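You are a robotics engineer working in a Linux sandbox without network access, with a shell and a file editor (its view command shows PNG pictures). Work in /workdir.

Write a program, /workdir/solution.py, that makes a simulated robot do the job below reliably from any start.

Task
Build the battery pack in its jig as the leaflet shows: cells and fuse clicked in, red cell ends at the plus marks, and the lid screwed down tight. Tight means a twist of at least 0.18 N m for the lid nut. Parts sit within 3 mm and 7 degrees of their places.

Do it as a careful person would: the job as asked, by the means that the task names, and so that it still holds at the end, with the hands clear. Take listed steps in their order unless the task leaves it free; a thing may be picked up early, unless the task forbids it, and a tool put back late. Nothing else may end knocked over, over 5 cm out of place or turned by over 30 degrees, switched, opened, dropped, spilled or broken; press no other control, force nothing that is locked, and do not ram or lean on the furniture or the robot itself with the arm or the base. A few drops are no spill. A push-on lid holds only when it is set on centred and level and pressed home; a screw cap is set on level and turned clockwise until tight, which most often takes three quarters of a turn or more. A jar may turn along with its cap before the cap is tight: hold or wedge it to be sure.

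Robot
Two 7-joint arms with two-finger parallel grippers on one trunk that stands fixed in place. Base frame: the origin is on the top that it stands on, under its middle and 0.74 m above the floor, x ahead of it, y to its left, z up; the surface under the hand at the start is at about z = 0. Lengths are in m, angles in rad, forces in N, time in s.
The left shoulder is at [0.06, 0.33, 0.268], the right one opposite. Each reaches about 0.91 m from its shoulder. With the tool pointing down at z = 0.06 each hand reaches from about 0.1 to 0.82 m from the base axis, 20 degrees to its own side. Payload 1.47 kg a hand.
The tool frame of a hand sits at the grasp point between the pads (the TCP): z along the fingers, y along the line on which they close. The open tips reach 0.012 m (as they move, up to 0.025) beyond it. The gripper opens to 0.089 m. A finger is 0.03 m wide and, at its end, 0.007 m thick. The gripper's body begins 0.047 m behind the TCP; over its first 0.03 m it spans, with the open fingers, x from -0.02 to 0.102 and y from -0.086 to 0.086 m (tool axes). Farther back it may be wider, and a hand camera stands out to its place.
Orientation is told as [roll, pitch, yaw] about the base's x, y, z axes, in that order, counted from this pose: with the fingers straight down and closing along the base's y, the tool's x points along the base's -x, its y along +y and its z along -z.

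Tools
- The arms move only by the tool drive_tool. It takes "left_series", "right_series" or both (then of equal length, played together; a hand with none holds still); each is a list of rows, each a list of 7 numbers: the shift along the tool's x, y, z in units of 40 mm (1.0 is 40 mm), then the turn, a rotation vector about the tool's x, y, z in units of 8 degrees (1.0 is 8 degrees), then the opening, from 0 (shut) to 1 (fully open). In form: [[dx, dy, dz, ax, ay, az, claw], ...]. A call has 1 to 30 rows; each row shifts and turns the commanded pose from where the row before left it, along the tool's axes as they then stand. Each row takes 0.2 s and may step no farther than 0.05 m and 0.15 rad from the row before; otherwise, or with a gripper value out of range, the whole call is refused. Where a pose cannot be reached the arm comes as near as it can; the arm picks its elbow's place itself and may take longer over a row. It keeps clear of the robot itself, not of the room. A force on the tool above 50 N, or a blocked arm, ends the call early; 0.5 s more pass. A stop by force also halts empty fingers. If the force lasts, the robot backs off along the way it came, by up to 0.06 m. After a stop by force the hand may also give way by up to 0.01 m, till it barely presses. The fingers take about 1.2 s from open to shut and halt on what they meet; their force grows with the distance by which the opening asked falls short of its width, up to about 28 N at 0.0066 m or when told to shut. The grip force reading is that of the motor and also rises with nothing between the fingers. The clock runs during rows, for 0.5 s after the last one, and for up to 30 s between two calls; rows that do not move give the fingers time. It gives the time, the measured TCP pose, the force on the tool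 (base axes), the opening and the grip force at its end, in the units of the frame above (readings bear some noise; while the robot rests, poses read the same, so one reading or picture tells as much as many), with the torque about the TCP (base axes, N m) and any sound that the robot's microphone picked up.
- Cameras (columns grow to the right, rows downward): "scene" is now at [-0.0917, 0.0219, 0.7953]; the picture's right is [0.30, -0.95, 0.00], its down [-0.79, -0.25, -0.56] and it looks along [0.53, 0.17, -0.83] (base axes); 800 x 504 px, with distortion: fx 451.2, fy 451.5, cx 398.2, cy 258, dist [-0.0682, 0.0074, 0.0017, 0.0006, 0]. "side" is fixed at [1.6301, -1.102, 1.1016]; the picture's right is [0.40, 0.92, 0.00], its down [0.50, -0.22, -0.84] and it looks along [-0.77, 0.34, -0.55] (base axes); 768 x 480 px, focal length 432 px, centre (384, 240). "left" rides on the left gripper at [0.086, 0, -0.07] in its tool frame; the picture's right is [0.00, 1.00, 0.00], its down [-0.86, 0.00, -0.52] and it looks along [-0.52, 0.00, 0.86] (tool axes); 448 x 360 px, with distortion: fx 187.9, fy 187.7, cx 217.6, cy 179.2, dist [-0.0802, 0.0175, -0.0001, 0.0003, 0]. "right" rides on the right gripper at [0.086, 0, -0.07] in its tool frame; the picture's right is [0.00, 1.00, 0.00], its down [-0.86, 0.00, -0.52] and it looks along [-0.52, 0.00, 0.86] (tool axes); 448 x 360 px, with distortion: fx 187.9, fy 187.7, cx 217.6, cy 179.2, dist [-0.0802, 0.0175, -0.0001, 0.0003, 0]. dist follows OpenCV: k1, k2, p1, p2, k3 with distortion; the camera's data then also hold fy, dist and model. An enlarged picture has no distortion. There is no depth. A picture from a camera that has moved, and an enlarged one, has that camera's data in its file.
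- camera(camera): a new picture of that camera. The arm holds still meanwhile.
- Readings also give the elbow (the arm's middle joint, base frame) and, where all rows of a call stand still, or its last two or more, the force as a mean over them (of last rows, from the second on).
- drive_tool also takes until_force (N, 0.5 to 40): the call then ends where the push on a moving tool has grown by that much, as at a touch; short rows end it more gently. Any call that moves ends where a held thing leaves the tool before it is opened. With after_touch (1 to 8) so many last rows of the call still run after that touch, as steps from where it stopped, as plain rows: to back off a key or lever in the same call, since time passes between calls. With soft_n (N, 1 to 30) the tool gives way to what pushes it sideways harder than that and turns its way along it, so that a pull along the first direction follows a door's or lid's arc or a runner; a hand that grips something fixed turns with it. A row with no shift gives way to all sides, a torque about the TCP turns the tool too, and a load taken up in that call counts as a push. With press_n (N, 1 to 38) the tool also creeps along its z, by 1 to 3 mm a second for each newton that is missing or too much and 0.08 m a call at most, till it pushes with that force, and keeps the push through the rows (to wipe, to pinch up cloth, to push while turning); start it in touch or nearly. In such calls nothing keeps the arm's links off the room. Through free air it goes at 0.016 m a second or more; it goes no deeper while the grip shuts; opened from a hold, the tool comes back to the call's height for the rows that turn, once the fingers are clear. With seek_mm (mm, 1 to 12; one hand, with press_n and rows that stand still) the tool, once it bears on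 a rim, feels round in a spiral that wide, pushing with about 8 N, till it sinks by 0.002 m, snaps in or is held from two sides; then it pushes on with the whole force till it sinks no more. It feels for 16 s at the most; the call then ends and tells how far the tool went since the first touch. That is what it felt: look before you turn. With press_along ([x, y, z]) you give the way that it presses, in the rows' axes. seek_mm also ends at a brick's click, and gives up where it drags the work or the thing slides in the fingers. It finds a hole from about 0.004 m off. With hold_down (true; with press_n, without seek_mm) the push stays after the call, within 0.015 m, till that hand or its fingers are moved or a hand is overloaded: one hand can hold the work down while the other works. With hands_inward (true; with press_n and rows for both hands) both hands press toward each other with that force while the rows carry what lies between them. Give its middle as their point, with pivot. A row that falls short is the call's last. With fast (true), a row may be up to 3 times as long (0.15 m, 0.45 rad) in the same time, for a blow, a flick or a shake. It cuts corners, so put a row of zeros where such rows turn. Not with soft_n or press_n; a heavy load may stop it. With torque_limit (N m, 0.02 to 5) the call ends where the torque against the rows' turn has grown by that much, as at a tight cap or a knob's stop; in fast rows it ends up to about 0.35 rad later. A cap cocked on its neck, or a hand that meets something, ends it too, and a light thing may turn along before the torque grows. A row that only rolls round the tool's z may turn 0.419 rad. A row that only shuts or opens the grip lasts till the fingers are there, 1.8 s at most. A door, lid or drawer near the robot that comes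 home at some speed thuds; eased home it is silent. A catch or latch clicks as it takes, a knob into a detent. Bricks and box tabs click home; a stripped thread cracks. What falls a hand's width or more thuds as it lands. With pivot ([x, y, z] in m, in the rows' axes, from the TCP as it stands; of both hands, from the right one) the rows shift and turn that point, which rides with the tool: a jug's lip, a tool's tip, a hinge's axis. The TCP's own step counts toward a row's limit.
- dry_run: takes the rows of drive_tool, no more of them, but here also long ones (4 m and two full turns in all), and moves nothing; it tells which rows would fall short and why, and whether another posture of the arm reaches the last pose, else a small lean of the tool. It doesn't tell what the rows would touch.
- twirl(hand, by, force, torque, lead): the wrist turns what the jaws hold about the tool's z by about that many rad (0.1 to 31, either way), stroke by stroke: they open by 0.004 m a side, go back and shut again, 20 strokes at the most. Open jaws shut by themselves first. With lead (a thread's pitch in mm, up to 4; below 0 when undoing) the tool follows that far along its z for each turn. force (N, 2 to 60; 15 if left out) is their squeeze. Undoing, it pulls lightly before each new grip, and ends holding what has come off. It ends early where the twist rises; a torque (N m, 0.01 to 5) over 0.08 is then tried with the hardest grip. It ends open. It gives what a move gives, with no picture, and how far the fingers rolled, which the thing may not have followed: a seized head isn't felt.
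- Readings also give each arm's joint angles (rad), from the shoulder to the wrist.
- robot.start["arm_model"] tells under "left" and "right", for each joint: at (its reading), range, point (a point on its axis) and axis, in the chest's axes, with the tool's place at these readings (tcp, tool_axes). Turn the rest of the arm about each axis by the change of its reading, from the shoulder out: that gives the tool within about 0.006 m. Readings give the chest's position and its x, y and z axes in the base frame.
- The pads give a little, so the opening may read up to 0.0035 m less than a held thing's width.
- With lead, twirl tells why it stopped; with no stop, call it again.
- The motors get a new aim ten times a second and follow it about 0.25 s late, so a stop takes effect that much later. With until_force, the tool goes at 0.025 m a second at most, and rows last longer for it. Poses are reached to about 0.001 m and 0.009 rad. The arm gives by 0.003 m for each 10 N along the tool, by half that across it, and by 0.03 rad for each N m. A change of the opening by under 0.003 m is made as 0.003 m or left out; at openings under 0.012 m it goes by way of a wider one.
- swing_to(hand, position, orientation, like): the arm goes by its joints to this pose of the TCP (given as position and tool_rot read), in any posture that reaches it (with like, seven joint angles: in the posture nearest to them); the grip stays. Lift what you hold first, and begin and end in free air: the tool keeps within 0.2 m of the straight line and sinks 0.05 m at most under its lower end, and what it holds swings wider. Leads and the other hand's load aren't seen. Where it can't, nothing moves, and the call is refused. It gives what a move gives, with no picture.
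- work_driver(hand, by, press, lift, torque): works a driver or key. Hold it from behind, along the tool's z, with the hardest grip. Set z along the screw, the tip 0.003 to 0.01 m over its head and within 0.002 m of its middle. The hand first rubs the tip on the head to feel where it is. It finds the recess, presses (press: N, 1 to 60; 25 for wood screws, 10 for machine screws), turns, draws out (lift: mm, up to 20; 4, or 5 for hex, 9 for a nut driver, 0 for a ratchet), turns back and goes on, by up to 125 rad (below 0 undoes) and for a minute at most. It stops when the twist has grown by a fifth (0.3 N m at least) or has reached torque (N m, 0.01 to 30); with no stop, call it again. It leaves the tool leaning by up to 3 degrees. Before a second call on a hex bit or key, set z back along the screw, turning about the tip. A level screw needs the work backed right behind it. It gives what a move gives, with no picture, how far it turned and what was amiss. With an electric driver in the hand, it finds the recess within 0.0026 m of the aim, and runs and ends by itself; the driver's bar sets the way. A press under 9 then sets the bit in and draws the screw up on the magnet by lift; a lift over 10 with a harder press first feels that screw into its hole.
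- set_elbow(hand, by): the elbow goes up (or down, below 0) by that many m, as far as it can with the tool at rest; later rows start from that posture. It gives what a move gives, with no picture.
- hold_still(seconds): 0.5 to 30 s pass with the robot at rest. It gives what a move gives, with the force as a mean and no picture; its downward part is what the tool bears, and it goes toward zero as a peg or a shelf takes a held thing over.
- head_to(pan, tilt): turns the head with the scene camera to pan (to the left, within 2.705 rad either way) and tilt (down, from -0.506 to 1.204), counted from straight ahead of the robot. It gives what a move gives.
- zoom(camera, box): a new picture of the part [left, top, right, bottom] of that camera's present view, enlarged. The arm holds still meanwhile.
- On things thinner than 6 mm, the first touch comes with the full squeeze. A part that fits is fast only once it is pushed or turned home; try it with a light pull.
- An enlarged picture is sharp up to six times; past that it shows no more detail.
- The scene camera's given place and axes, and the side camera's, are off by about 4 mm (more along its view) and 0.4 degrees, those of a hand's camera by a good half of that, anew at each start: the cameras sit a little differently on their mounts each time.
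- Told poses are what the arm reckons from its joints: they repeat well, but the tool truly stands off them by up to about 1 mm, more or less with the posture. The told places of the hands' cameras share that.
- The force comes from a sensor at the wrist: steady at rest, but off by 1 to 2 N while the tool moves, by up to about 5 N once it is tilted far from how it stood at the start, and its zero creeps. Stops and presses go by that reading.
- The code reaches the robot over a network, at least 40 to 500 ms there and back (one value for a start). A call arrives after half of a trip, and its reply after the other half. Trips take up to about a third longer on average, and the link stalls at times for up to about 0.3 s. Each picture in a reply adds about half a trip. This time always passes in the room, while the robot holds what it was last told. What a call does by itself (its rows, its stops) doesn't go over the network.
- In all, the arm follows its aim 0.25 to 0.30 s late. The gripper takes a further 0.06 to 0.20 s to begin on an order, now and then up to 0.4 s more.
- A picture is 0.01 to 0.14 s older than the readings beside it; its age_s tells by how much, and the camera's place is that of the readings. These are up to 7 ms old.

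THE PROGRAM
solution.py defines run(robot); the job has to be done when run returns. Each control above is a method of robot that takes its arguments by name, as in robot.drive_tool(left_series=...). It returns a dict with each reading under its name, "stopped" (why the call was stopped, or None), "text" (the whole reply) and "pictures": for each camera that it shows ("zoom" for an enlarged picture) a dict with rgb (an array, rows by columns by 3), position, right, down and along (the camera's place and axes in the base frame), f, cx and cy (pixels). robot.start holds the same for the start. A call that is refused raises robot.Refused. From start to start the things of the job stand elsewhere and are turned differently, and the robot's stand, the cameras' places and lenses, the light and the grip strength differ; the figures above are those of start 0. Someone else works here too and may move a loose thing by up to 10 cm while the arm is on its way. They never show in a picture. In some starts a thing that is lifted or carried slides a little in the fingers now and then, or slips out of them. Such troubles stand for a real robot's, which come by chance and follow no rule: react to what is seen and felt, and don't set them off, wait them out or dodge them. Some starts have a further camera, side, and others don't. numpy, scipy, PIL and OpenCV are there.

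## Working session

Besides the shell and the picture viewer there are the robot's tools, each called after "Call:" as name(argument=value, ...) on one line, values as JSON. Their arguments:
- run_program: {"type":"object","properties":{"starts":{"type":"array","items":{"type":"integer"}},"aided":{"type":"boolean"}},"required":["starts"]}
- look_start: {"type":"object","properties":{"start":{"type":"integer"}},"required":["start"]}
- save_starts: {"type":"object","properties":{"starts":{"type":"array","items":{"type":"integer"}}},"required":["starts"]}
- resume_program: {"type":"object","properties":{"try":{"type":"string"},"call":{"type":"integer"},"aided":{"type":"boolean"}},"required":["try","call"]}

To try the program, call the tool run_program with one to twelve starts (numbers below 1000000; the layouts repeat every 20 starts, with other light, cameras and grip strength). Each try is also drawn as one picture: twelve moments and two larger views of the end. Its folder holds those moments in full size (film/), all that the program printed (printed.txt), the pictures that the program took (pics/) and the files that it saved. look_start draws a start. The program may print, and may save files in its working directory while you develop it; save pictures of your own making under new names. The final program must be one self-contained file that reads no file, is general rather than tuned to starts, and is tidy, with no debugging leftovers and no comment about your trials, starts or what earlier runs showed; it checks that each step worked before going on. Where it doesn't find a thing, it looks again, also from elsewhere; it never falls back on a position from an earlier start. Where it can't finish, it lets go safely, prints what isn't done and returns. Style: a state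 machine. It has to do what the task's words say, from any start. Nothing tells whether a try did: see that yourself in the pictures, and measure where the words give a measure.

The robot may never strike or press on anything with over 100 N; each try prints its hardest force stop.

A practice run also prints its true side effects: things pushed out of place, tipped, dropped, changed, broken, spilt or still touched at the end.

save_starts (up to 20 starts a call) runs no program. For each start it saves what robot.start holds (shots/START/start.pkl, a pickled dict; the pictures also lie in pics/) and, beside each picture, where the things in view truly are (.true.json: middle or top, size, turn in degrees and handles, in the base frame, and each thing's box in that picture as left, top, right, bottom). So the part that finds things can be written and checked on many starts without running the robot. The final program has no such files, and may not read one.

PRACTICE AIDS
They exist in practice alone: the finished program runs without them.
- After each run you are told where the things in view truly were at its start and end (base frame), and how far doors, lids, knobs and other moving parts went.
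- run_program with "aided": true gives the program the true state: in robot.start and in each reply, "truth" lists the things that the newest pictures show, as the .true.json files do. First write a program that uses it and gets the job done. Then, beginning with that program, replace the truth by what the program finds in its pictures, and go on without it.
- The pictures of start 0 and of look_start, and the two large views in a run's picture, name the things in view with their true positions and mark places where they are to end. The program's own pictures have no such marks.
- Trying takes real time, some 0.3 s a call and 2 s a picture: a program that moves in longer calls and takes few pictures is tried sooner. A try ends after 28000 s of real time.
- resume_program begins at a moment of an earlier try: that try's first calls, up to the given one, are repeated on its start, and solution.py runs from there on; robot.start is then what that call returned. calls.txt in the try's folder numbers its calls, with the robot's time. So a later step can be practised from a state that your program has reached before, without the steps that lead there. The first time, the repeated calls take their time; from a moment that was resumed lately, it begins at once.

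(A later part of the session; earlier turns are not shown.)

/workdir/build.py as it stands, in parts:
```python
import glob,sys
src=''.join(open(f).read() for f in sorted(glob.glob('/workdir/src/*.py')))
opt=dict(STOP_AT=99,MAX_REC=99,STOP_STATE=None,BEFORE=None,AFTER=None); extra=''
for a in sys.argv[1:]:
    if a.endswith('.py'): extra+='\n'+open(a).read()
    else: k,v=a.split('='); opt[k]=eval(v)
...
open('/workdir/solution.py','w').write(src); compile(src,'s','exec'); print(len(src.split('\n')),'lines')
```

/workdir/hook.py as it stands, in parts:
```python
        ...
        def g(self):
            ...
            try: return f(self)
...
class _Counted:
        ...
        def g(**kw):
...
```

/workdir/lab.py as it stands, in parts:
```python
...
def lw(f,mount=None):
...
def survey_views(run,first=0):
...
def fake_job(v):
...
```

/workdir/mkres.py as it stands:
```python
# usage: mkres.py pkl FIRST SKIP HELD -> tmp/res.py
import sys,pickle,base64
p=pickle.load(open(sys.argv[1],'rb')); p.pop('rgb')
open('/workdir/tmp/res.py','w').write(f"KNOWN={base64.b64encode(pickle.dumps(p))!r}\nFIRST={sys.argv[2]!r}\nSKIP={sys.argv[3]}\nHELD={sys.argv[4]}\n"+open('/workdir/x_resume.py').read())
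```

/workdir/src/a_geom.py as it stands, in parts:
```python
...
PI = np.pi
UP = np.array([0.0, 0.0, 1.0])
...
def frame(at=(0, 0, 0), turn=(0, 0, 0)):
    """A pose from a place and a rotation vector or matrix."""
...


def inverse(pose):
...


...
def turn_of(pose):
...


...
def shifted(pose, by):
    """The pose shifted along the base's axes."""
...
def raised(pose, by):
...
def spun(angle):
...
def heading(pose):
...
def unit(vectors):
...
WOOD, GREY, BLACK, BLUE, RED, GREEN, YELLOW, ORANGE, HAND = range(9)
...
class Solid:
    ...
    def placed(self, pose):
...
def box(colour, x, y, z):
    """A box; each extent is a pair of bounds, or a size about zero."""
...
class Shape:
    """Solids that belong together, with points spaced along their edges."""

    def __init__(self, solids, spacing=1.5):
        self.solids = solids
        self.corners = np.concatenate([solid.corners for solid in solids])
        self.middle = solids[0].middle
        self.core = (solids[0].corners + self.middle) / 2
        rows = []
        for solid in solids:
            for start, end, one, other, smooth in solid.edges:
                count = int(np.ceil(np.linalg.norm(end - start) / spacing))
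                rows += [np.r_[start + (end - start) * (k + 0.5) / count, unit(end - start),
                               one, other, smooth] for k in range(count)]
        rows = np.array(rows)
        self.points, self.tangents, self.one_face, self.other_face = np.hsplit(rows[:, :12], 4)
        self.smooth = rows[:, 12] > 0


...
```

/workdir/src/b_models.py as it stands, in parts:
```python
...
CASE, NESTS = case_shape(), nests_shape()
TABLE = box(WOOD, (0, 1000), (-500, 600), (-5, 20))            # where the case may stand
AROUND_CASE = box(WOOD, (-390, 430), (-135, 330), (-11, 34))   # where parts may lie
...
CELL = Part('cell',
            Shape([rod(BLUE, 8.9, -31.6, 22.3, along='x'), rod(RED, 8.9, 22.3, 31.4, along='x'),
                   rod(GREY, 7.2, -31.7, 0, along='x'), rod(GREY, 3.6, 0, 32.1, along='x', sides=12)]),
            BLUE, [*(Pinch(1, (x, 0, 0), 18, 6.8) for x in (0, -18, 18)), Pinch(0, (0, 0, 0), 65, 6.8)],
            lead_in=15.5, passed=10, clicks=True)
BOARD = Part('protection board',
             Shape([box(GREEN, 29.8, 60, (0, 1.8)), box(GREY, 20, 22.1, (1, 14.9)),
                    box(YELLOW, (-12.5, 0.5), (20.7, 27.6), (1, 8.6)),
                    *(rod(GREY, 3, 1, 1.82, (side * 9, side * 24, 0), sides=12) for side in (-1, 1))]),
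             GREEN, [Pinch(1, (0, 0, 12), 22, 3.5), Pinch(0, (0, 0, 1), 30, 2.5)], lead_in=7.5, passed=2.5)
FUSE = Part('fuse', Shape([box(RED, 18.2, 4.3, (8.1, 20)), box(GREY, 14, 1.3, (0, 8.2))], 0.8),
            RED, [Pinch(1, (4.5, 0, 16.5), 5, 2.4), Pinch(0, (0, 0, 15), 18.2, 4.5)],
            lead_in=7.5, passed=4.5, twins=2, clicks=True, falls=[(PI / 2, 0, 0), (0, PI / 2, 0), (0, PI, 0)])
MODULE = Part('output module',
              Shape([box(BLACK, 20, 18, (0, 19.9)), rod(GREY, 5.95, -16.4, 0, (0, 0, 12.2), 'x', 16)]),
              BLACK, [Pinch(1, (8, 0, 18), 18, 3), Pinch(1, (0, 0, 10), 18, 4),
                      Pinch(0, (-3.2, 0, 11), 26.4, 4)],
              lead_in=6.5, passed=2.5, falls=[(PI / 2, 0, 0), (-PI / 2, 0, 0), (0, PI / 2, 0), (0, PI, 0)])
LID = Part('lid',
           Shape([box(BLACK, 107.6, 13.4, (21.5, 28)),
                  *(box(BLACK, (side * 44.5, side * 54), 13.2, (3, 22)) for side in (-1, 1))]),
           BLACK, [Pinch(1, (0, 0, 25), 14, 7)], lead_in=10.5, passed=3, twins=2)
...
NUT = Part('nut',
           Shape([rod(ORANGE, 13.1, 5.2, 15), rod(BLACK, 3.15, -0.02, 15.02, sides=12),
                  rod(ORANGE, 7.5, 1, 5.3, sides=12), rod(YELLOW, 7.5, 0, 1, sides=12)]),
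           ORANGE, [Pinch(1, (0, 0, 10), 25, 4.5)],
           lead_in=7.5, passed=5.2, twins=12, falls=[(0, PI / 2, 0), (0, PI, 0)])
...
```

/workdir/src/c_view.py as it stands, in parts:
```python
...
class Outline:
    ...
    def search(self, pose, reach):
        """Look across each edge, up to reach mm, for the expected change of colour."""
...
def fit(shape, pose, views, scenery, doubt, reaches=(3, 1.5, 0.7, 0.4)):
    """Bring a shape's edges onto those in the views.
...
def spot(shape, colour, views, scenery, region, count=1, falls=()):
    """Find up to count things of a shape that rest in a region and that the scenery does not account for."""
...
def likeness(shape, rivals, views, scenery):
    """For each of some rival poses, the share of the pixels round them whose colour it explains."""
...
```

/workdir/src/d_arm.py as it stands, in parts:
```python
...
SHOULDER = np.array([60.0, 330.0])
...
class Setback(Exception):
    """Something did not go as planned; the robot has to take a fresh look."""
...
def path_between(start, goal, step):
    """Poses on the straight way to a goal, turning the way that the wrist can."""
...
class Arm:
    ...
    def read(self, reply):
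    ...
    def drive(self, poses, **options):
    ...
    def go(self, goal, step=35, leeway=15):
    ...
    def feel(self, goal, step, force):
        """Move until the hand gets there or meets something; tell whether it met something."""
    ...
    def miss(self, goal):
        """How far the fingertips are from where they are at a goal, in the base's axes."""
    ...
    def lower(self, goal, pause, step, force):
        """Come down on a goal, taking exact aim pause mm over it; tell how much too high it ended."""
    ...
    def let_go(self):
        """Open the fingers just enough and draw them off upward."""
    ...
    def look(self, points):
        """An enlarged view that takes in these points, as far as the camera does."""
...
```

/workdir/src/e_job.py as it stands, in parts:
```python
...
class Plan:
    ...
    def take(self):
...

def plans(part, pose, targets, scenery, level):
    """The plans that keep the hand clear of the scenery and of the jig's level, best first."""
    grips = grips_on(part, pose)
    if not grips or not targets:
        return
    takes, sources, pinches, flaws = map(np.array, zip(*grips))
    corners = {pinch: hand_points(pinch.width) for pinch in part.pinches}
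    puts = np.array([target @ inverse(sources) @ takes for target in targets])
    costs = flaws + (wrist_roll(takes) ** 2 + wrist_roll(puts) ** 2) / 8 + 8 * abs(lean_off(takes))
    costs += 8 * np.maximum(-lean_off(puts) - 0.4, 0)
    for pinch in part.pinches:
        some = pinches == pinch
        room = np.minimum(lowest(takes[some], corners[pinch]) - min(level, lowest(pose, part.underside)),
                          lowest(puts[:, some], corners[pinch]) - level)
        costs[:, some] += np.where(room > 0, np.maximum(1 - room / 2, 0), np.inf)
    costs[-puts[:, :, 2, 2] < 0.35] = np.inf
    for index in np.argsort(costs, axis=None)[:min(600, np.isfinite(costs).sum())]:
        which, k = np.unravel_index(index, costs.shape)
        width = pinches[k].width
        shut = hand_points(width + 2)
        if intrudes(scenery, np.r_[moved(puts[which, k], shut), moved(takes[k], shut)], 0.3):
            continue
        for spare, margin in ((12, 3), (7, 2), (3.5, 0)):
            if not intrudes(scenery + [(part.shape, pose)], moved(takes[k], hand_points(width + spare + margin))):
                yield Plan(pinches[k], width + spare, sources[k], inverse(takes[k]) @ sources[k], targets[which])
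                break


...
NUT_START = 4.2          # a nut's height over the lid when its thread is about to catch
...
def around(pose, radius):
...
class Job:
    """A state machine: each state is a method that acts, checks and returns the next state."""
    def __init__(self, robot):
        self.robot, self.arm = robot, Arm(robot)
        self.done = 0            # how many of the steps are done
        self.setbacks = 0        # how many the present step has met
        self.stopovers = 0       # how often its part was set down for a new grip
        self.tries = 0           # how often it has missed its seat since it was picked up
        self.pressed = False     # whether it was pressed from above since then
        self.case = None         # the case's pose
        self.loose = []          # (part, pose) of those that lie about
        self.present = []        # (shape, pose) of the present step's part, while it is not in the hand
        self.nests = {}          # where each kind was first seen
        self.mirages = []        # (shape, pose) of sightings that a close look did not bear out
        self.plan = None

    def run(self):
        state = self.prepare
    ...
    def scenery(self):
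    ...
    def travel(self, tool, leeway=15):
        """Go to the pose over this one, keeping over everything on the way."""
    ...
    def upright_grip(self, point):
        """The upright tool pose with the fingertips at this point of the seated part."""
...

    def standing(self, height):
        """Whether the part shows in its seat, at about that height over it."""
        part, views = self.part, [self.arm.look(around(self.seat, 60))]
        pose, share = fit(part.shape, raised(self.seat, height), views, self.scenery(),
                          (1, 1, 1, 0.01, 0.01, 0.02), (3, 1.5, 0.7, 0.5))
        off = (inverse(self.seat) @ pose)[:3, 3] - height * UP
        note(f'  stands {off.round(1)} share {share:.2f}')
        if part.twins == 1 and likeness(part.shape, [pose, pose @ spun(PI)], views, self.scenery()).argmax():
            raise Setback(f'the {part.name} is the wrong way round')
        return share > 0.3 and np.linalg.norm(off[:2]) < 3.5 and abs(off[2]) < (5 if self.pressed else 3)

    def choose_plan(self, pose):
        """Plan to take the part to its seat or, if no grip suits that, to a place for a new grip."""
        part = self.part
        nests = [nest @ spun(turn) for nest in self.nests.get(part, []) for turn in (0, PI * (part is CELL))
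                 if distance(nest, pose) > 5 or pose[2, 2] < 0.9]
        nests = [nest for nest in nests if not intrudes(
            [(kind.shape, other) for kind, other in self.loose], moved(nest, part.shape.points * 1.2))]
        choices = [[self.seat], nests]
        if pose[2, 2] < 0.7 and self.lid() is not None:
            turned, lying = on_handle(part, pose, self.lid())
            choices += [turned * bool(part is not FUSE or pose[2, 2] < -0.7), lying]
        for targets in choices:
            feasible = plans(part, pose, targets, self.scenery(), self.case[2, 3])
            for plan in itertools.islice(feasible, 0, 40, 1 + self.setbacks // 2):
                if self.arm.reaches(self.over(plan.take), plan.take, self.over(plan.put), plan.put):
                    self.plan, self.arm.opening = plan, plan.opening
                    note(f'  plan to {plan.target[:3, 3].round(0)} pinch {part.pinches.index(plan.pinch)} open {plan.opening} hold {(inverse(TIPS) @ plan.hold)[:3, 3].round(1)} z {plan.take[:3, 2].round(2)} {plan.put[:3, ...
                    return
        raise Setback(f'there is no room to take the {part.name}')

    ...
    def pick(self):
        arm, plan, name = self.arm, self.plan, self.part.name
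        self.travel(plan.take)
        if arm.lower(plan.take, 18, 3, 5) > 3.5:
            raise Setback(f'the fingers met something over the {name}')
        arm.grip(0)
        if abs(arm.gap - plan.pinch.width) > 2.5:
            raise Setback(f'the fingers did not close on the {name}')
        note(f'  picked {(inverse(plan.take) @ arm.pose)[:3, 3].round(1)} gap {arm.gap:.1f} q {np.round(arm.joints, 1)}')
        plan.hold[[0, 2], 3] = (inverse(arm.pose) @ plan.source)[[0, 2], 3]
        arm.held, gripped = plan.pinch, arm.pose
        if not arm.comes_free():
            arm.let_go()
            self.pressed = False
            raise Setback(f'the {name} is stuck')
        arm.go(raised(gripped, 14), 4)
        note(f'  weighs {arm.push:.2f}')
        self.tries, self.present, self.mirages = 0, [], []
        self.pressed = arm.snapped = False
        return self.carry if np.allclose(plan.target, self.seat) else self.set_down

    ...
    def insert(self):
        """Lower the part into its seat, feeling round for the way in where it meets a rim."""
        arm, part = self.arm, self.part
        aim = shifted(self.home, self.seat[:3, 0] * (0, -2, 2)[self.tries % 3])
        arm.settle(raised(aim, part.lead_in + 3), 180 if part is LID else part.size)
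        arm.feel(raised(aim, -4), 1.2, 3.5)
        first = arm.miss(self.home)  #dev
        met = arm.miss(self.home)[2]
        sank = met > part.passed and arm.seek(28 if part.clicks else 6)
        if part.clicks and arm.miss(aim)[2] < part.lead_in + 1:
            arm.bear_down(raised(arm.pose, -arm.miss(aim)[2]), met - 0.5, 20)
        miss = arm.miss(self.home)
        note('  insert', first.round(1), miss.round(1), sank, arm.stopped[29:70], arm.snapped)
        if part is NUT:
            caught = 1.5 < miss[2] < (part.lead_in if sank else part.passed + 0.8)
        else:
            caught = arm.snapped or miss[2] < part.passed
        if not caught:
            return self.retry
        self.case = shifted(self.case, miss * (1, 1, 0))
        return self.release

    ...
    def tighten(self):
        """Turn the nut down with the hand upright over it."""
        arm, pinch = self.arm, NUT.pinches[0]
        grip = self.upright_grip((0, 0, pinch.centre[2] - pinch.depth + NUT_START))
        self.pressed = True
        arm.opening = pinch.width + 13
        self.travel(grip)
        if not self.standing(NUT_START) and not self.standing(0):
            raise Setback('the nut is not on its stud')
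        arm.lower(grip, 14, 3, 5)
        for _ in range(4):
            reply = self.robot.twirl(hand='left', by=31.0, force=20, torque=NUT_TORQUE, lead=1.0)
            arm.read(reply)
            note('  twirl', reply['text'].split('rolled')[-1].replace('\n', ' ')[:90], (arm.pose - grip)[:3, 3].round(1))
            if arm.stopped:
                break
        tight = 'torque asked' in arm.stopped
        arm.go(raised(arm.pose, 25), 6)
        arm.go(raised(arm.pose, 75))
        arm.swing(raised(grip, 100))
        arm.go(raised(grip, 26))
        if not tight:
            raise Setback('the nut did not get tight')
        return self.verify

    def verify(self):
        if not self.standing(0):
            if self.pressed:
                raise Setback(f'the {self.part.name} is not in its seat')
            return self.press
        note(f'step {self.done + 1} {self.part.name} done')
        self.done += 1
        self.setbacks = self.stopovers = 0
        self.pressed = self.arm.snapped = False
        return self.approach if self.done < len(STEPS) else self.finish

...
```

View /workdir/tmp/m.png

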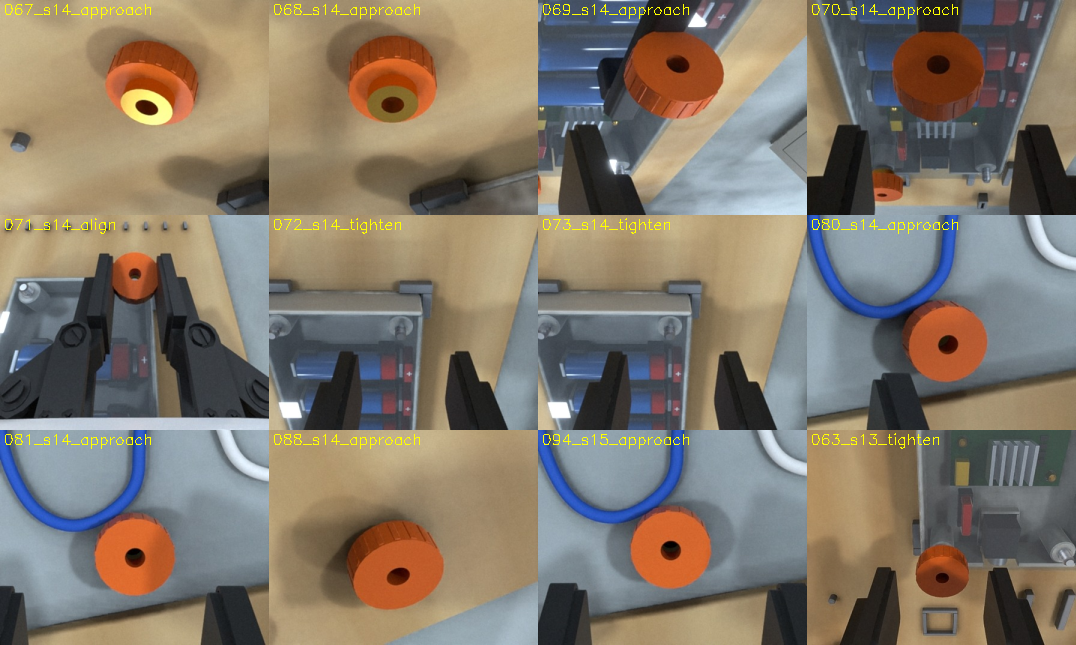

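```bash
cd /workdir && python3 - <<'E'
import glob,re,numpy as np
rows=[]
for d in sorted(glob.glob('runs/035*'))+sorted(glob.glob('runs/029*')):
    L=open(d+'/log.txt').read().split('\n'); k0=next(k for k,l in enumerate(L) if 'step 12 lid done' in l)
    L=[l for l in L[k0:] if not l.startswith(('  spot','  rivals'))]
    for k,l in enumerate(L):
        if l.startswith('  insert'):
            a,b=[np.array(x.split(),float) for x in re.findall(r'\[(.*?)\]',l)]
            st=next((x for x in L[k:k+3] if x.startswith('  stands')),'')
            s=re.search(r'\[(.*?)\] share ([\d.]+)',st)
            tw=[x for x in L[k:k+6] if x.startswith('  twirl')]
            rows.append((a[2],d[5:8]+d[-2:],a[:2],b,'True' in l.split(']')[-1][:6],s and s.group(1),s and s.group(2),round(sum(float(re.search(r': ([\d.]+)',t).group(1)) for t in tw),1),re.sub(' +',' ',tw[-1].split('[')[-1]) if tw else ''))
for r in sorted(rows,key=lambda r:r[0]): print(r[1],r[0],'->',*r[3],'sank' if r[4] else '-','| stands',re.sub(' +',' ',r[5] or ''),r[6],'|',r[7],r[8])
E
```

```text
03530 2.7 -> 0.4 0.2 2.7 - | stands -0.1 -0.2 -1.6 0.80 | 24.6  0.3 0.8 -5.5]
03520 3.1 -> 0.5 -0.1 3.1 - | stands -0.1 0.1 -1.6 0.76 | 25.4  1.4 -0.7 -3.9]
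02916 3.1 -> 0.2 0.1 3.1 - | stands  0.8 -0. -0.9 0.79 | 24.9  1.6 0.4 -1.7]
029t8 3.2 -> 0.3 0.1 3.2 - | stands  0.3 0.2 -0.9 0.78 | 24.6  0.4 -0.2 -3.5]
03523 3.4 -> 0.5 0.1 3.4 - | stands -0.3 0.1 -1.6 0.67 | 25.5  1.1 -0.1 -3.1]
02912 3.4 -> -0.9 -0.1 3.4 - | stands -0.1 -0.2 -0.9 0.85 | 24.6  0.1 0. -4.5]
03523 3.5 -> 0.6 -0.2 3.5 - | stands -0.4 -0.1 -1.2 0.82 | 24.7  0.3 -0.1 -4.5]
03530 3.5 -> 0.0 0.4 3.5 - | stands -0.5 0. -0.9 0.79 | 25.4 -0.3 0. -4.5]
03520 3.6 -> 0.1 0.8 3.6 - | stands  0.6 -0.8 -1.6 0.69 | 25.5  1.7 -0.2 -5.1]
03521 3.6 -> -0.0 0.1 3.6 - | stands -0.3 0.1 -0.8 0.80 | 25.3 -0.7 -0.6 -4. ]
03527 3.6 -> -0.2 0.1 3.6 - | stands -1. -0.2 -1.2 0.83 | 25.3 -1.1 0.3 -4. ]
03531 3.6 -> 0.4 0.1 3.6 - | stands -0.8 -0.5 -0.8 0.79 | 25.3 -0.9 -0.1 -3.6]
02918 3.6 -> 0.1 0.1 3.6 - | stands -0.8 -0.4 -0.7 0.82 | 25.5 -0.3 -0.5 -5.2]
03525 3.7 -> -0.1 -0.1 3.7 - | stands  1.2 -0. -1.2 0.80 | 24.9  1.7 -0. -2.9]
03530 3.7 -> 0.8 0.1 3.7 - | stands  0.1 -0.1 -0.6 0.75 | 24.6  1. -0.6 -3.3]
03531 3.7 -> 0.6 0.1 3.7 - | stands  0. -0.7 -0.7 0.67 | 24.6  0.7 -0.1 -3.7]
029t8 3.7 -> -0.0 0.1 3.7 - | stands -0.2 0. -0.5 0.80 | 25.4  0.3 0.5 -4.4]
03522 3.8 -> 0.6 0.3 3.8 - | stands  0. -0.2 -0.4 0.77 | 24.6  0.6 0.5 -3.8]
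03523 3.8 -> -0.4 0.2 3.8 - | stands  0. 0.2 -0.7 0.74 | 24.6  0.3 0.3 -4.6]
03525 3.8 -> -0.8 0.0 3.8 - | stands -0.2 0.2 -1.3 0.83 | 24.7  0.6 0. -4.2]
03524 3.9 -> -0.6 -0.2 3.9 - | stands  0.4 0.2 -0.6 0.80 | 25.4 -0.6 0.2 -1.8]
03525 3.9 -> -0.3 -0.3 3.9 - | stands -0.1 -0. -0.9 0.79 | 25.4  0.4 1.1 -3.8]
03529 3.9 -> -0.4 0.4 3.9 - | stands -0.6 0. -0.8 0.77 | 24.6  0.4 -0. -5. ]
02910 3.9 -> 0.0 -0.2 3.9 - | stands -0.4 0.1 -1.  0.80 | 24.7 -0.1 -0. -4.2]
03522 4.0 -> 0.0 -0.1 4.0 - | stands  0.5 -0. -0.3 0.85 | 24.6  1.2 0.4 -3.5]
03528 4.0 -> 0.2 0.1 4.0 - | stands  0.2 -0.2 -1.  0.74 | 24.8  1.6 0.5 -4.9]
03524 4.1 -> 0.5 -0.3 4.1 - | stands  0.4 0. -0.2 0.74 | 25.5  1.4 0.1 -3. ]
03524 4.1 -> 0.0 -0.0 4.1 - | stands -0.9 -0. -1.2 0.81 | 24.8 -0.3 -0.3 -4.4]
03526 4.1 -> -0.2 0.2 4.1 - | stands -0.3 -0.1 -0.6 0.76 | 24.9 -0.7 -0.1 -4.8]
02910 4.1 -> -0.2 -0.3 4.1 - | stands  0.6 0.1 -0.9 0.74 | 25.3  1.5 -0.3 -2.1]
02916 4.1 -> -0.1 0.1 4.1 - | stands -0.6 -0.3 -0.5 0.81 | 24.6 -0.5 -0.1 -4.1]
029t8 4.1 -> -0.0 0.0 4.1 - | stands  0.6 -0.1 -0.5 0.74 | 24.9  1.3 0.6 -3.4]
029t8 4.1 -> -0.7 0.0 4.1 - | stands -0.3 0.1 -0.6 0.83 | 25.5  0.2 0. -5.6]
03521 4.2 -> 0.3 0.2 4.2 - | stands  0.2 0. -0.7 0.79 | 25.5  1.1 -0.6 -3.2]
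02910 4.2 -> 0.5 -0.3 4.2 - | stands  0.4 0.1 -0.7 0.75 | 24.6  0.3 -0.1 -2.6]
02918 4.2 -> -0.3 -0.3 4.2 - | stands -0.3 -0.3 -0.4 0.76 | 25.2 -0.1 0.2 -4.3]
03522 4.3 -> 0.1 0.1 4.3 - | stands  0.1 -0. -0.6 0.83 | 25.2  0.6 -0.5 -3.1]
03527 4.3 -> -0.3 0.6 4.3 - | stands -0.2 -0.2 -0.3 0.72 | 25.5 -0. 0.3 -4.9]
03530 4.3 -> -0.5 0.0 4.3 - | stands -0.1 0.2 -0.7 0.76 | 25.5  0. 0.2 -3.5]
02918 4.5 -> 0.4 -0.2 4.5 - | stands  0. 0. -1.1 0.74 | 24.8  1.3 0.3 -2.4]
03526 4.6 -> 0.3 0.2 4.6 - | stands  0.5 -0.2 0.1 0.74 | 24.9  0.9 -0.3 -5.6]
02918 4.6 -> -0.1 -0.0 4.6 - | stands -0.5 0.3 -0.4 0.81 | 25.3 -0.1 0.3 -4.3]
03521 4.7 -> 0.3 0.1 4.7 - | stands  0.4 0.3 -0.7 0.77 | 25.5  0.9 0.9 -4. ]
03528 4.7 -> -0.0 0.1 4.7 - | stands  1.3 0.1 -0.6 0.73 | 24.8  2.7 0.4 -3.7]
02910 4.7 -> 0.2 -0.3 4.7 - | stands -0.9 0.4 -0.9 0.79 | 25.4 -1.5 -0.2 -3.9]
02912 4.7 -> 0.2 -0.1 4.7 - | stands  0.8 0.2 -0.7 0.79 | 25.3  2.3 -0.7 -3.9]
03526 4.8 -> 0.6 0.5 4.8 - | stands  0.2 -0.4 -0.1 0.75 | 24.9  1. 1.1 -5.5]
03529 4.8 -> 0.5 -0.5 4.8 - | stands  0.9 -0. -0.4 0.74 | 24.8  1.3 0.2 -3.4]
02916 4.8 -> 0.8 0.3 4.8 - | stands  0.4 -0.3 -0.2 0.74 | 24.9  0.2 -0.5 -4. ]
02912 5.1 -> 0.3 0.2 5.1 - | stands -0.8 0.1 -0.8 0.81 | 25.4 -0.3 0.3 -4.8]
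03526 5.2 -> -2.0 0.4 3.0 sank | stands  0. -0.1 -1.1 0.82 | 25.4 -0.4 -0.7 -4.6]
03527 5.2 -> 0.9 0.9 4.7 - | stands  0. -0.2 -0.2 0.77 | 25.3  0.2 -0.1 -2.4]
03523 5.3 -> -0.3 -0.7 3.7 sank | stands  0.3 0. -1.2 0.76 | 26.0  0.6 1.1 -4. ]
02912 5.3 -> -0.7 -0.1 4.4 sank | stands  1.5 -0.2 -0.3 0.70 | 24.9  2.1 0.1 -4.1]
03527 5.4 -> 0.8 -0.9 5.2 - | stands  0.3 0.5 -0.5 0.72 | 25.5  1.1 0.9 -4.2]
03529 5.4 -> -3.0 0.5 3.4 sank | stands  1.7 -0.2 -1.4 0.75 | 25.3  1.1 0.1 -4.5]
03531 5.4 -> -2.8 1.8 5.1 - | stands -0.2 -0.1 -0.3 0.71 | 24.8  0.8 0.1 -3.3]
03522 5.5 -> -0.9 -0.4 3.1 - | stands -0.4 1.2 -1.  0.85 | 24.6  0.2 1.8 -3.5]
03531 5.5 -> -0.6 -0.9 5.3 - | stands -0.2 -0.4 0.2 0.03 | 0 
03521 5.6 -> 4.4 0.5 2.3 sank | stands -4.6 0.1 -0.5 0.81 | 0 
03528 5.6 -> -2.6 -0.1 3.6 sank | stands  0.5 -0.1 -0.9 0.76 | 25.2  1.5 0. -4.5]
03531 5.6 -> -1.5 0.1 3.6 sank | stands -0.5 0.1 -1.4 0.77 | 25.5  0.7 -0.5 -3.2]
03520 5.7 -> -0.6 -0.2 3.6 sank | stands -0.6 -0.1 -1.2 0.77 | 25.4  0.2 0.8 -5. ]
03520 5.8 -> -2.2 1.0 3.5 sank | stands  0.6 -0.2 -1.1 0.79 | 25.5  1.4 -0.6 -3.9]
02916 5.8 -> -1.2 -1.4 3.5 sank | stands  0.3 0.1 -0.7 0.74 | 25.4  0.3 1.2 -3.3]
03529 5.9 -> 0.5 0.0 4.6 sank | stands  0.4 -0. -1.1 0.78 | 25.3  0.6 -0.4 -4.5]
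03525 6.2 -> -0.1 -0.2 5.5 - | stands  0.5 -0. -0.4 0.71 | 24.9  0.4 0.2 -2.1]
03528 6.2 -> -0.0 -0.4 4.4 sank | stands -1. 0.1 -0.8 0.81 | 26.4  0.3 -0.1 -5.7]
03524 6.4 -> 1.1 -0.6 5.1 sank | stands  0.2 -0. -1.1 0.81 | 24.8  0.7 -0.1 -3.6]
03521 6.5 -> -1.2 -0.1 4.3 sank | stands  0.1 -0.3 -0.4 0.79 | 24.7  0.9 -0.1 -4.1]
```

```bash
cd /workdir && python3 - <<'E'
import glob,re,numpy as np,collections
D=collections.defaultdict(list)
for d in sorted(glob.glob('runs/035*'))+sorted(glob.glob('runs/029*'))+sorted(glob.glob('runs/027*')):
    L=open(d+'/log.txt').read().split('\n')
    for k,l in enumerate(L):
        m=re.match(r'step \d+ (.*) done',l)
        if m:
            s=re.search(r'\[(.*?)\] share ([\d.]+)',L[k-1]); D[m.group(1)].append([*map(float,s.group(1).split()),float(s.group(2))])
for k,v in D.items(): v=np.array(v); print(k,len(v),'min',v.min(0),'max',v.max(0),'mean',v.mean(0).round(2))
E
cat lab.py
```

```text
cell 200 min [-1.4  -0.5  -1.3   0.53] max [1.8  0.8  2.3  0.84] mean [0.33 0.18 0.17 0.72]
protection board 25 min [-0.9 -0.4 -1.   0.5] max [ 1.4   0.7  -0.1   0.78] mean [ 0.37  0.04 -0.48  0.63]
fuse 25 min [-1.2  -0.9   0.2   0.66] max [1.2 0.7 2.4 0.9] mean [ 0.5  -0.02  1.1   0.79]
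output module 25 min [-0.1  -0.9   0.2   0.45] max [1.3  0.6  1.7  0.73] mean [ 0.62 -0.12  0.96  0.64]
lid 25 min [-2.5  -1.   -2.9   0.77] max [ 0.9   0.6  -0.1   0.97] mean [ 0.    0.   -1.17  0.87]
nut 92 min [-1.9  -1.2  -1.5   0.67] max [1.8  2.6  1.1  0.88] mean [-0.03  0.13 -0.49  0.78]
import glob,pickle,os,sys,time
from scipy.optimize import least_squares
for f in sorted(glob.glob('/workdir/src/[a-c]*.py')): exec(compile(open(f).read(),f,'exec'))
note=print
np.set_printoptions(precision=2,suppress=True,linewidth=200)
def tool_of(st):
    return frame(1000*np.array(st['left_position']),Rotation.from_euler('xyz',st['left_tool_rot']).as_matrix()@np.diag([-1.,1,-1]))
NOM=frame((86,0,-70),(-.4262,-.4262,1.5288))
def lv(f,mount=np.eye(4),balance=None):
    if balance is None: balance=bal(os.path.dirname(f))
    p=pickle.load(open(f,'rb')); st=p['state'] if 'left_position' in p['state'] else p['before']
    if p.get('dist') is not None:
        K=np.array([[p['f'],0,p['cx']],[0,p['fy'],p['cy']],[0,0,1]]); K2=K.copy(); K2[1,1]=p['f']
        p['rgb']=cv2.undistort(p['rgb'],K,p['dist'],None,K2)
    v=View(p,tool_of(st),st['left_width']*1000,NOM@mount,balance); v.told=v.tool@NOM; v.name=f; v.gap=st['left_width']*1000; return v
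def bal(d):
    if not os.path.exists(d+'/s1_f.pkl'): return 1.0
    return white_balance(pickle.load(open(d+'/s1_f.pkl','rb'))['rgb'])
def overlay(v,items,scenery=[],sc=2,reach=0.5):
    im=cv2.resize(np.clip(v.rgb,0,255).astype(np.uint8),None,fx=sc,fy=sc,interpolation=cv2.INTER_CUBIC)
    for shape,pose in items:
        o=Outline(shape,pose,v,scenery)
        if len(o.points)<2: continue
        o.search(pose,reach); m,_=o.misses(pose); px=o.drawn(pose)[0]
        for u,mm,t in zip((px+0.5)*sc-0.5,m,o.trust):
            cv2.circle(im,(int(round(u[0]*4)),int(round(u[1]*4))),5,(0,255,0) if abs(mm)<0.2 and t>0.1 else (255,255,0) if abs(mm)<0.35 and t>0.1 else (255,0,255),-1,cv2.LINE_AA,2)
    cv2.putText(im,v.name[-32:].replace('/out',''),(3,14),0,0.5,(255,255,0),1)
    return im
def sheet(ims,cols,f='/workdir/tmp/m.png'):
    H=max(i.shape[0] for i in ims);W=max(i.shape[1] for i in ims); M=np.zeros((-(-len(ims)//cols)*H,cols*W,3),np.uint8)
    for k,i in enumerate(ims): M[k//cols*H:k//cols*H+i.shape[0],k%cols*W:k%cols*W+i.shape[1]]=i
    cv2.imwrite(f,M[:,:,::-1])
C0=frame((477.3,150.3,8.3))
from scipy.spatial import cKDTree
def handeye(views,poses,case):
    probes=[]
    for v,p in zip(views,poses):
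        mid=moved(inverse(p),v.on_level(v.size[None]/2,case[2,3]+15))[0]
        pts=np.array([mid[0],0,15])+np.array([(x,y,0) for x in(-25,25) for y in(-25,25)])
        probes.append((v.told,pts,moved(inverse(v.pose)@p,pts)))
    def res(x):
        m=frame(x[:3],x[3:6]); c=nudged(case,x[6:])
        return np.r_[np.concatenate([(moved(t@m,s)-moved(c,p)).ravel() for t,p,s in probes])/0.6,x[:6]/([2.5]*3+[0.004]*3),x[9:11]/0.001]
    r=least_squares(res,np.zeros(12),x_scale=([1]*3+[.01]*3)*2)
    return frame(r.x[:3],r.x[3:6]),nudged(case,r.x[6:]),np.sqrt(np.mean(r.fun[:-8]**2))*0.6
def points_for(solids,base_solids,spacing):
    rows=[]
    for s,b in zip(solids,base_solids):
        for e,eb in zip(s.edges,b.edges):
            n=int(np.ceil(np.linalg.norm(eb[1]-eb[0])/spacing))
            rows.append(e[0]+(e[1]-e[0])*((np.arange(n)+.5)/n)[:,None])
    return np.concatenate(rows)
def tune(make,d,free,items,spacing,reaches=(1,0.7,0.5,0.4),prior=1.0):
    """items: list of [views,pose,scenery,doubt]; returns dims"""
    d=dict(d); d0=np.array([d[k] for k in free]); starts=[it[1] for it in items]
    for reach in reaches:
        base=make(d); shape=Shape(base,spacing); tree=cKDTree(shape.points)
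        D=np.stack([(points_for(make({**d,k:d[k]+0.01}),base,spacing)-shape.points)/0.01 for k in free],-1)
        blocks=[]
        for it in items:
            os_=[o for o in (Outline(shape,it[1],v,it[2]) for v in it[0]) if len(o.points)>5]
            if not os_: blocks.append((np.zeros(1),np.zeros((1,6)),np.zeros((1,len(free))),np.zeros(1))); continue
            for o in os_: o.search(it[1],reach)
            m,J=map(np.concatenate,zip(*(o.misses(it[1]) for o in os_))); idx=tree.query(np.concatenate([o.points for o in os_]))[1]
            blocks.append((m,J,np.einsum('ni,nik->nk',J[:,:3],D[idx]),np.concatenate([o.trust for o in os_])))
        dx=np.zeros(len(free)); dp=[np.zeros(6) for _ in items]
        for width in reach*np.array([.8,.5,.35,.3,.3]):
            H=np.eye(len(free))/prior**2; g=H@(np.array([d[k] for k in free])-d0); keep=[]
            for (m,J,K,t),it,s0,q in zip(blocks,items,starts,dp):
                w=t/(1+((m+J@q+K@dx)/width)**2)**2*min(1,200/len(m))/0.1**2; hold=np.diag(1/np.square(it[3]))
                A=np.linalg.inv(J.T@(w[:,None]*J)+hold); B=J.T@(w[:,None]*K); b=J.T@(w*m)+hold@twist_of(inverse(s0)@it[1])
                H+=K.T@(w[:,None]*K)-B.T@A@B; g+=K.T@(w*m)-B.T@A@b; keep.append((A,B,b))
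            dx=-np.linalg.solve(H,g); dp=[-A@(b+B@dx) for A,B,b in keep]
        for k,x in zip(free,dx): d[k]+=x
        for it,q in zip(items,dp): it[1]=nudged(it[1],q)
    sd=np.sqrt(np.diag(np.linalg.inv(H)))
    print(' '.join(f'{k}={d[k]:.2f}'+('?' if s>0.15 else '') for k,s in zip(free,sd)),'| med',np.median(np.concatenate([abs(b[0]) for b in blocks])).round(3))
    return d
def calib(run,shape=None):
    shape=shape or CASE
    vs=[lv(f) for f in sorted(glob.glob(run+'/out/k?.pkl'))]
    ps=[fit(shape,C0,[v],[],(5,5,5,.02,.02,.02),(4,3,1.5,.7,.4)) for v in vs]
    m,c,e=handeye(vs,[p for p,s in ps],C0)
    return m,c,e,[round(float(s),2) for p,s in ps]
K3=np.array([1,1,1,1e3,1e3,1e3])
PARTS={p.name:p for p in (CELL,BOARD,FUSE,MODULE,LID,NUT)}
def lw(f,mount=None):
    p=pickle.load(open(f,'rb')); v=View(p,p['tool'],p['gap'],p['mount'] if mount is None else mount,p['balance']); v.name=f; v.gap=p['gap']; v.p=p; return v
def survey_views(run,first=0):
    vs=[lw(f) for f in sorted(glob.glob(run+'/out/*survey.pkl'))[first:first+6]]
    if first==0:
        ft=[copy.copy(v) for v in vs]
        for v in ft: v.pose,v.hand=v.p['mount'],[]
        f,sh=fit(OPEN_FINGERS,np.eye(4),ft,[],(4,4,4,1e-4,1e-4,1e-4),(6,4,2,1,.5))
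        for v in vs: v.pose=v.tool@inverse(f)@v.p['mount']
    return vs
for f in sorted(glob.glob('/workdir/src/[d-e]*.py')): exec(compile(open(f).read(),f,'exec'))
def fake_job(v):
    j=Job.__new__(Job); a=j.arm=Arm.__new__(Arm); p=v.p
    a.pose,a.gap,a.opening,a.held,a.mount,a.balance=v.tool,p['gap'],p['gap'],None,p['mount'],p['balance']; a.reaches=lambda *x:True; a.snapped=False
    j.case,j.done,j.setbacks,j.tries=p['case'],p['done'],p.get('setbacks',0),0; j.loose=[(PARTS[n],q) for n,q in p['loose']]
    j.nests={PARTS[n]:q for n,q in p.get('nests',{}).items()}; j.mirages=[]; j.pressed=False; j.stopovers=0
    j.plan=Plan(j.part.pinches[0],0,p['source'],p['hold'],None)
    return j
```

```bash
cd /workdir && cp -r src tmp/src_035 && python3 - <<'E'
def rep(a,b):
    global s
    assert s.count(a)==1,(s.count(a),a); s=s.replace(a,b)
p='src/b_models.py'; s=open(p).read()
rep("Shape([box(GREEN, 29.8, 60, (0, 1.8)), box(GREY, 20, 22.1, (1, 14.9)),","Shape([box(GREY, 20, 22.1, (1, 14.9)), box(GREEN, 29.8, 60, (0, 1.8)),")
open(p,'w').write(s)
p='src/a_geom.py'; s=open(p).read()
rep('"""Solids that belong together, with points spaced along their edges."""','"""Solids that belong together, the main one first, with points spaced along their edges."""')
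open(p,'w').write(s)
p='src/e_job.py'; s=open(p).read()
rep('''def plans(part, pose, targets, scenery, level):
    """The plans that keep the hand clear of the scenery and of the jig's level, best first."""''',
'''def plans(part, pose, targets, scenery, level, fumbled):
    """The plans that keep the hand clear of the scenery and of the jig's level, best first.

    Grips much like the fumbled ones come later.
    """''')
rep('''    for pinch in part.pinches:
        some = pinches == pinch
''','''    for take in fumbled:
        near = np.linalg.norm((takes - take)[:, :3, 3], axis=1) < 18
        costs += 1.5 * near * (takes[:, :3, 1] @ take[:3, 1]) ** 2
    for pinch in part.pinches:
        some = pinches == pinch
''')
rep("plans(part, pose, targets, self.scenery(), self.case[2, 3])","plans(part, pose, targets, self.scenery(), self.case[2, 3], self.fumbled)")
rep('''        self.plan = None

''','''        self.fumbled = []        # the tool's poses at which a part could not be taken
        self.plan = None

''')
rep('''        self.travel(plan.take)
        if arm.lower(plan.take, 18, 3, 5) > 3.5:''','''        self.fumbled.append(plan.take)
        self.travel(plan.take)
        if arm.lower(plan.take, 18, 3, 5) > 3.5:''')
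rep('''        self.tries, self.present, self.mirages = 0, [], []
''','''        self.fumbled.pop()
        self.tries, self.present, self.mirages = 0, [], []
''')
a=s.index("    def standing(self, height):"); b=s.index("    def choose_plan")
s=s[:a]+'''    def sighted(self, height=0, doubt=1):
        """How far off its seat the part shows, when sought at this height over it; infinite if unseen."""
        part, views = self.part, [self.arm.look(around(self.seat, 60))]
        pose, share = fit(part.shape, raised(self.seat, height), views, self.scenery(),
                          (doubt, doubt, doubt, 0.01, 0.01, 0.02),
                          [reach for reach in (6, 3, 1.5, 0.7, 0.5) if reach <= 3 * doubt])
        note(f'  stands {(pose - self.seat)[:3, 3].round(1)} share {share:.2f}')
        if part.twins == 1 and likeness(part.shape, [pose, pose @ spun(PI)], views, self.scenery()).argmax():
            raise Setback(f'the {part.name} is the wrong way round')
        return (pose - self.seat)[:3, 3] if share > 0.3 else np.full(3, np.inf)

'''+s[b:]
rep('''        arm.feel(raised(aim, -4), 1.2, 3.5)
        first = arm.miss(self.home)  #dev
        met = arm.miss(self.home)[2]
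''','''        arm.feel(raised(aim, -4), 1.2, 3.5)
        first = arm.miss(self.home)  #dev
        if part is NUT and arm.miss(self.home)[2] > part.passed:
            arm.drive(path_between(arm.pose, raised(aim, 2), 1), until_force=5)
            note('  firmer', arm.miss(self.home).round(1), round(arm.push, 1))
        met = arm.miss(self.home)[2]
''')
rep('''        grip = self.upright_grip((0, 0, pinch.centre[2] - pinch.depth + NUT_START))
        self.pressed = True
        arm.opening = pinch.width + 13
        self.travel(grip)
        if not self.standing(NUT_START) and not self.standing(0):
            raise Setback('the nut is not on its stud')
        arm.lower(grip, 14, 3, 5)
''','''        grip = self.upright_grip((0, 0, pinch.centre[2] - pinch.depth + NUT_START))
        self.pressed = True
        arm.opening = pinch.width + 13
        self.travel(grip)
        off = self.sighted(NUT_START - 1, doubt=2)
        if np.linalg.norm(off[:2]) > 6 or not -3 < off[2] < NUT.lead_in:
            raise Setback('the nut is not on its stud')
        self.case, grip = (shifted(pose, off * (1, 1, 0)) for pose in (self.case, grip))
        arm.lower(grip, 14, 3, 5)
''')
rep('''        if not self.standing(0):
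            if self.pressed:
''','''        off = self.sighted()
        if np.linalg.norm(off[:2]) > 3.5 or abs(off[2]) > (2.3 if self.part is NUT else 5 if self.pressed else 3):
            if self.pressed:
''')
rep('''            arm.let_go()
            arm.go(raised(arm.pose, 170 - arm.pose[2, 3]))
''','''            arm.let_go()
            outward = np.r_[arm.pose[:2, 3] - SHOULDER, 0]
            inward = unit(outward) * min(0, 700 - np.linalg.norm(outward))
            arm.go(shifted(arm.pose, inward + (170 - arm.pose[2, 3]) * UP), leeway=40)
''')
open(p,'w').write(s)
s=open('lab.py').read()
rep("j.mirages=[];","j.mirages=[]; j.fumbled=[]; j.present=[];")
open('lab.py','w').write(s)
E
cat > t36.py <<'E'
exec(open('lab.py').read())
rng=np.random.default_rng(0); res=[]
fs=sorted(glob.glob('runs/035*/out/*tighten.pkl'))
note=lambda *a:None
for f in fs:
    v=lw(f); out=[]
    for d in [(0,0,0)]+[4*np.array([np.cos(a),np.sin(a),0]) for a in rng.uniform(0,7,2)]:
        j=fake_job(v); j.case=shifted(j.case,d); j.arm.look=lambda p:v
        out.append(j.sighted(NUT_START-1,2)+d)
    out=np.array(out); res.append(out)
    if not np.isfinite(out).all() or np.ptp(out,axis=0).max()>0.6 or abs(out[0,:2]).max()>2: print(f[9:],*out)
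res=np.array(res); g=res[np.isfinite(res).all((1,2))]; print(len(res),len(g),g[:,0].min(0),g[:,0].max(0))
E
python3 t36.py; cat t14.py
```

```text
start21/out/063_s13_tighten.pkl [-4.91  0.06  3.41] [-4.96  0.05  3.36] [-4.85  0.07  3.48]
start21/out/064_s13_tighten.pkl [-5.01  0.02  3.4 ] [-4.97  0.02  3.45] [-4.95  0.02  3.46]
start31/out/072_s14_tighten.pkl [inf inf inf] [inf inf inf] [inf inf inf]
start31/out/073_s14_tighten.pkl [inf inf inf] [inf inf inf] [inf inf inf]
52 50 [-5.01 -0.77  2.44] [1.75 1.21 4.28]
from lab import *
import lab
for r in sys.argv[1:]:
    vs=survey_views('runs/'+r); print(r); t=time.time()
    c=spot(CASE,RED,vs,[],TABLE)[0]; c=frame(c[:3,3],heading(c)*UP); sc=[(CASE,c),(NESTS,c)]
    lab.note=print
    for p,n in ((CELL,8),(BOARD,1),(NUT,4),(LID,1),(MODULE,1),(FUSE,1)):
        if p is CELL: lab.note=lambda *a:0
        else: lab.note=print
        f=spot(p.shape,p.colour,vs,sc,AROUND_CASE.placed(c),n); sc+=[(p.shape,q) for q in f]
        if p is CELL: print('  cells',len(f),np.array([q[2,3] for q in f]))
    print(time.time()-t)
```

```bash
cd /workdir && cat > t37.py <<'E'
exec(open('lab.py').read())
note=lambda *a:None
for r in sorted(glob.glob('runs/'+sys.argv[1]+'*')):
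    vs=survey_views(r); t=time.time()
    c=spot(CASE,RED,vs,[],TABLE)[0]; c=frame(c[:3,3],heading(c)*UP); sc=[(CASE,c),(NESTS,c)]; out=[]
    for p,n in ((CELL,8),(BOARD,1),(NUT,4),(LID,1),(MODULE,1),(FUSE,1)):
        f=spot(p.shape,p.colour,vs,sc,AROUND_CASE.placed(c),n); sc+=[(p.shape,q) for q in f]
        out.append(f'{p.name[-5:]} {len(f)}/{n} z {min([q[2,3] for q in f],default=0):.1f}')
    print(r[5:],c[:3,3],*out,round(time.time()-t),sep=' | ')
E
python3 t37.py 035
```

```text
035_start20 | [476.41 149.48   9.34] | cell 8/8 z 15.7 | board 1/1 z 14.8 | nut 4/4 z 7.1 | lid 1/1 z 14.1 | odule 1/1 z 11.1 | fuse 1/1 z 9.3 | 30
035_start21 | [478.22 149.83   8.51] | cell 8/8 z 17.1 | board 1/1 z 13.6 | nut 4/4 z 6.8 | lid 1/1 z 15.1 | odule 1/1 z 11.6 | fuse 1/1 z 9.0 | 30
035_start22 | [476.68 149.47   8.51] | cell 8/8 z 16.0 | board 1/1 z 13.2 | nut 4/4 z 6.9 | lid 1/1 z 16.7 | odule 1/1 z 9.4 | fuse 1/1 z 8.2 | 30
035_start23 | [475.95 149.35   9.15] | cell 8/8 z 14.9 | board 1/1 z 14.4 | nut 4/4 z 6.9 | lid 1/1 z 12.5 | odule 1/1 z 8.5 | fuse 1/1 z 8.9 | 31
035_start24 | [475.98 150.78   8.67] | cell 8/8 z 16.3 | board 1/1 z 15.3 | nut 4/4 z 8.2 | lid 1/1 z 16.2 | odule 1/1 z 9.7 | fuse 1/1 z 9.1 | 28
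035_start25 | [476.67 149.52   8.41] | cell 8/8 z 17.1 | board 1/1 z 13.9 | nut 4/4 z 6.9 | lid 1/1 z 15.7 | odule 1/1 z 9.0 | fuse 1/1 z 9.3 | 28
035_start26 | [477.87 151.45   9.53] | cell 8/8 z 16.9 | board 1/1 z 14.8 | nut 4/4 z 7.9 | lid 1/1 z 19.1 | odule 1/1 z 10.9 | fuse 1/1 z 10.7 | 34
035_start27 | [478.57 150.24   8.85] | cell 8/8 z 18.2 | board 1/1 z 13.6 | nut 4/4 z 6.3 | lid 1/1 z 16.1 | odule 1/1 z 9.4 | fuse 1/1 z 8.5 | 31
035_start28 | [476.04 150.09   8.89] | cell 8/8 z 16.0 | board 1/1 z 15.0 | nut 4/4 z 7.5 | lid 1/1 z 16.1 | odule 1/1 z 9.2 | fuse 1/1 z 10.0 | 27
035_start29 | [477.   150.03   8.65] | cell 8/8 z 16.1 | board 1/1 z 14.4 | nut 4/4 z 7.0 | lid 1/1 z 16.2 | odule 1/1 z 8.7 | fuse 1/1 z 9.0 | 28
035_start30 | [476.5  149.89   9.08] | cell 8/8 z 16.8 | board 1/1 z 14.9 | nut 4/4 z 8.5 | lid 1/1 z 16.7 | odule 1/1 z 10.8 | fuse 1/1 z 10.2 | 29
035_start31 | [475.85 149.38   8.71] | cell 8/8 z 15.0 | board 1/1 z 15.5 | nut 4/4 z 6.9 | lid 1/1 z 15.8 | odule 1/1 z 9.2 | fuse 1/1 z 9.5 | 27
```

```bash
cd /workdir && ls runs/035_start20/out | tail -2; tail -3 runs/035_start20/calls.txt | cut -c1-150; cat > x_torque.py <<'E'
def _probe(self):
    arm=self.arm
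    for k in (12,13,14,15):
        self.done=k; self.present=[(NUT.shape,self.seat)]
        grip=self.upright_grip((0,0,5.5)); arm.opening=38; self.travel(grip)
        off=self.sighted(0,2); grip=shifted(grip,off*(1,1,0)); arm.lower(grip,14,3,5); arm.grip(0)
        start=arm.pose; out=[]; t0=None
        for n in range(7):
            r=self.robot.drive_tool(left_series=[[0,0,0,0,0,0.15*(n>0),0],[0]*7,[0]*7]); arm.read(r)
            tq=r['left_torque'][2]; t0=tq if t0 is None else t0
            out.append(f'{np.degrees(turn_of(inverse(start)@arm.pose)[2]):.1f}deg:{tq-t0:.2f}')
            if abs(tq-t0)>0.24: break
        print('nut',k-11,off.round(1),' '.join(out))
        arm.let_go()
Job.probe=_probe
E
python3 mkres.py runs/035_start20/out/073_s16_verify.pkl probe 0 0; python3 build.py tmp/res.py x_torque.py
```

```text
073_s16_verify.jpg
073_s16_verify.pkl
834 1378.1 s drive_tool
835 1380.1 s drive_tool
836 1381.1 s drive_tool
1512 lines
```

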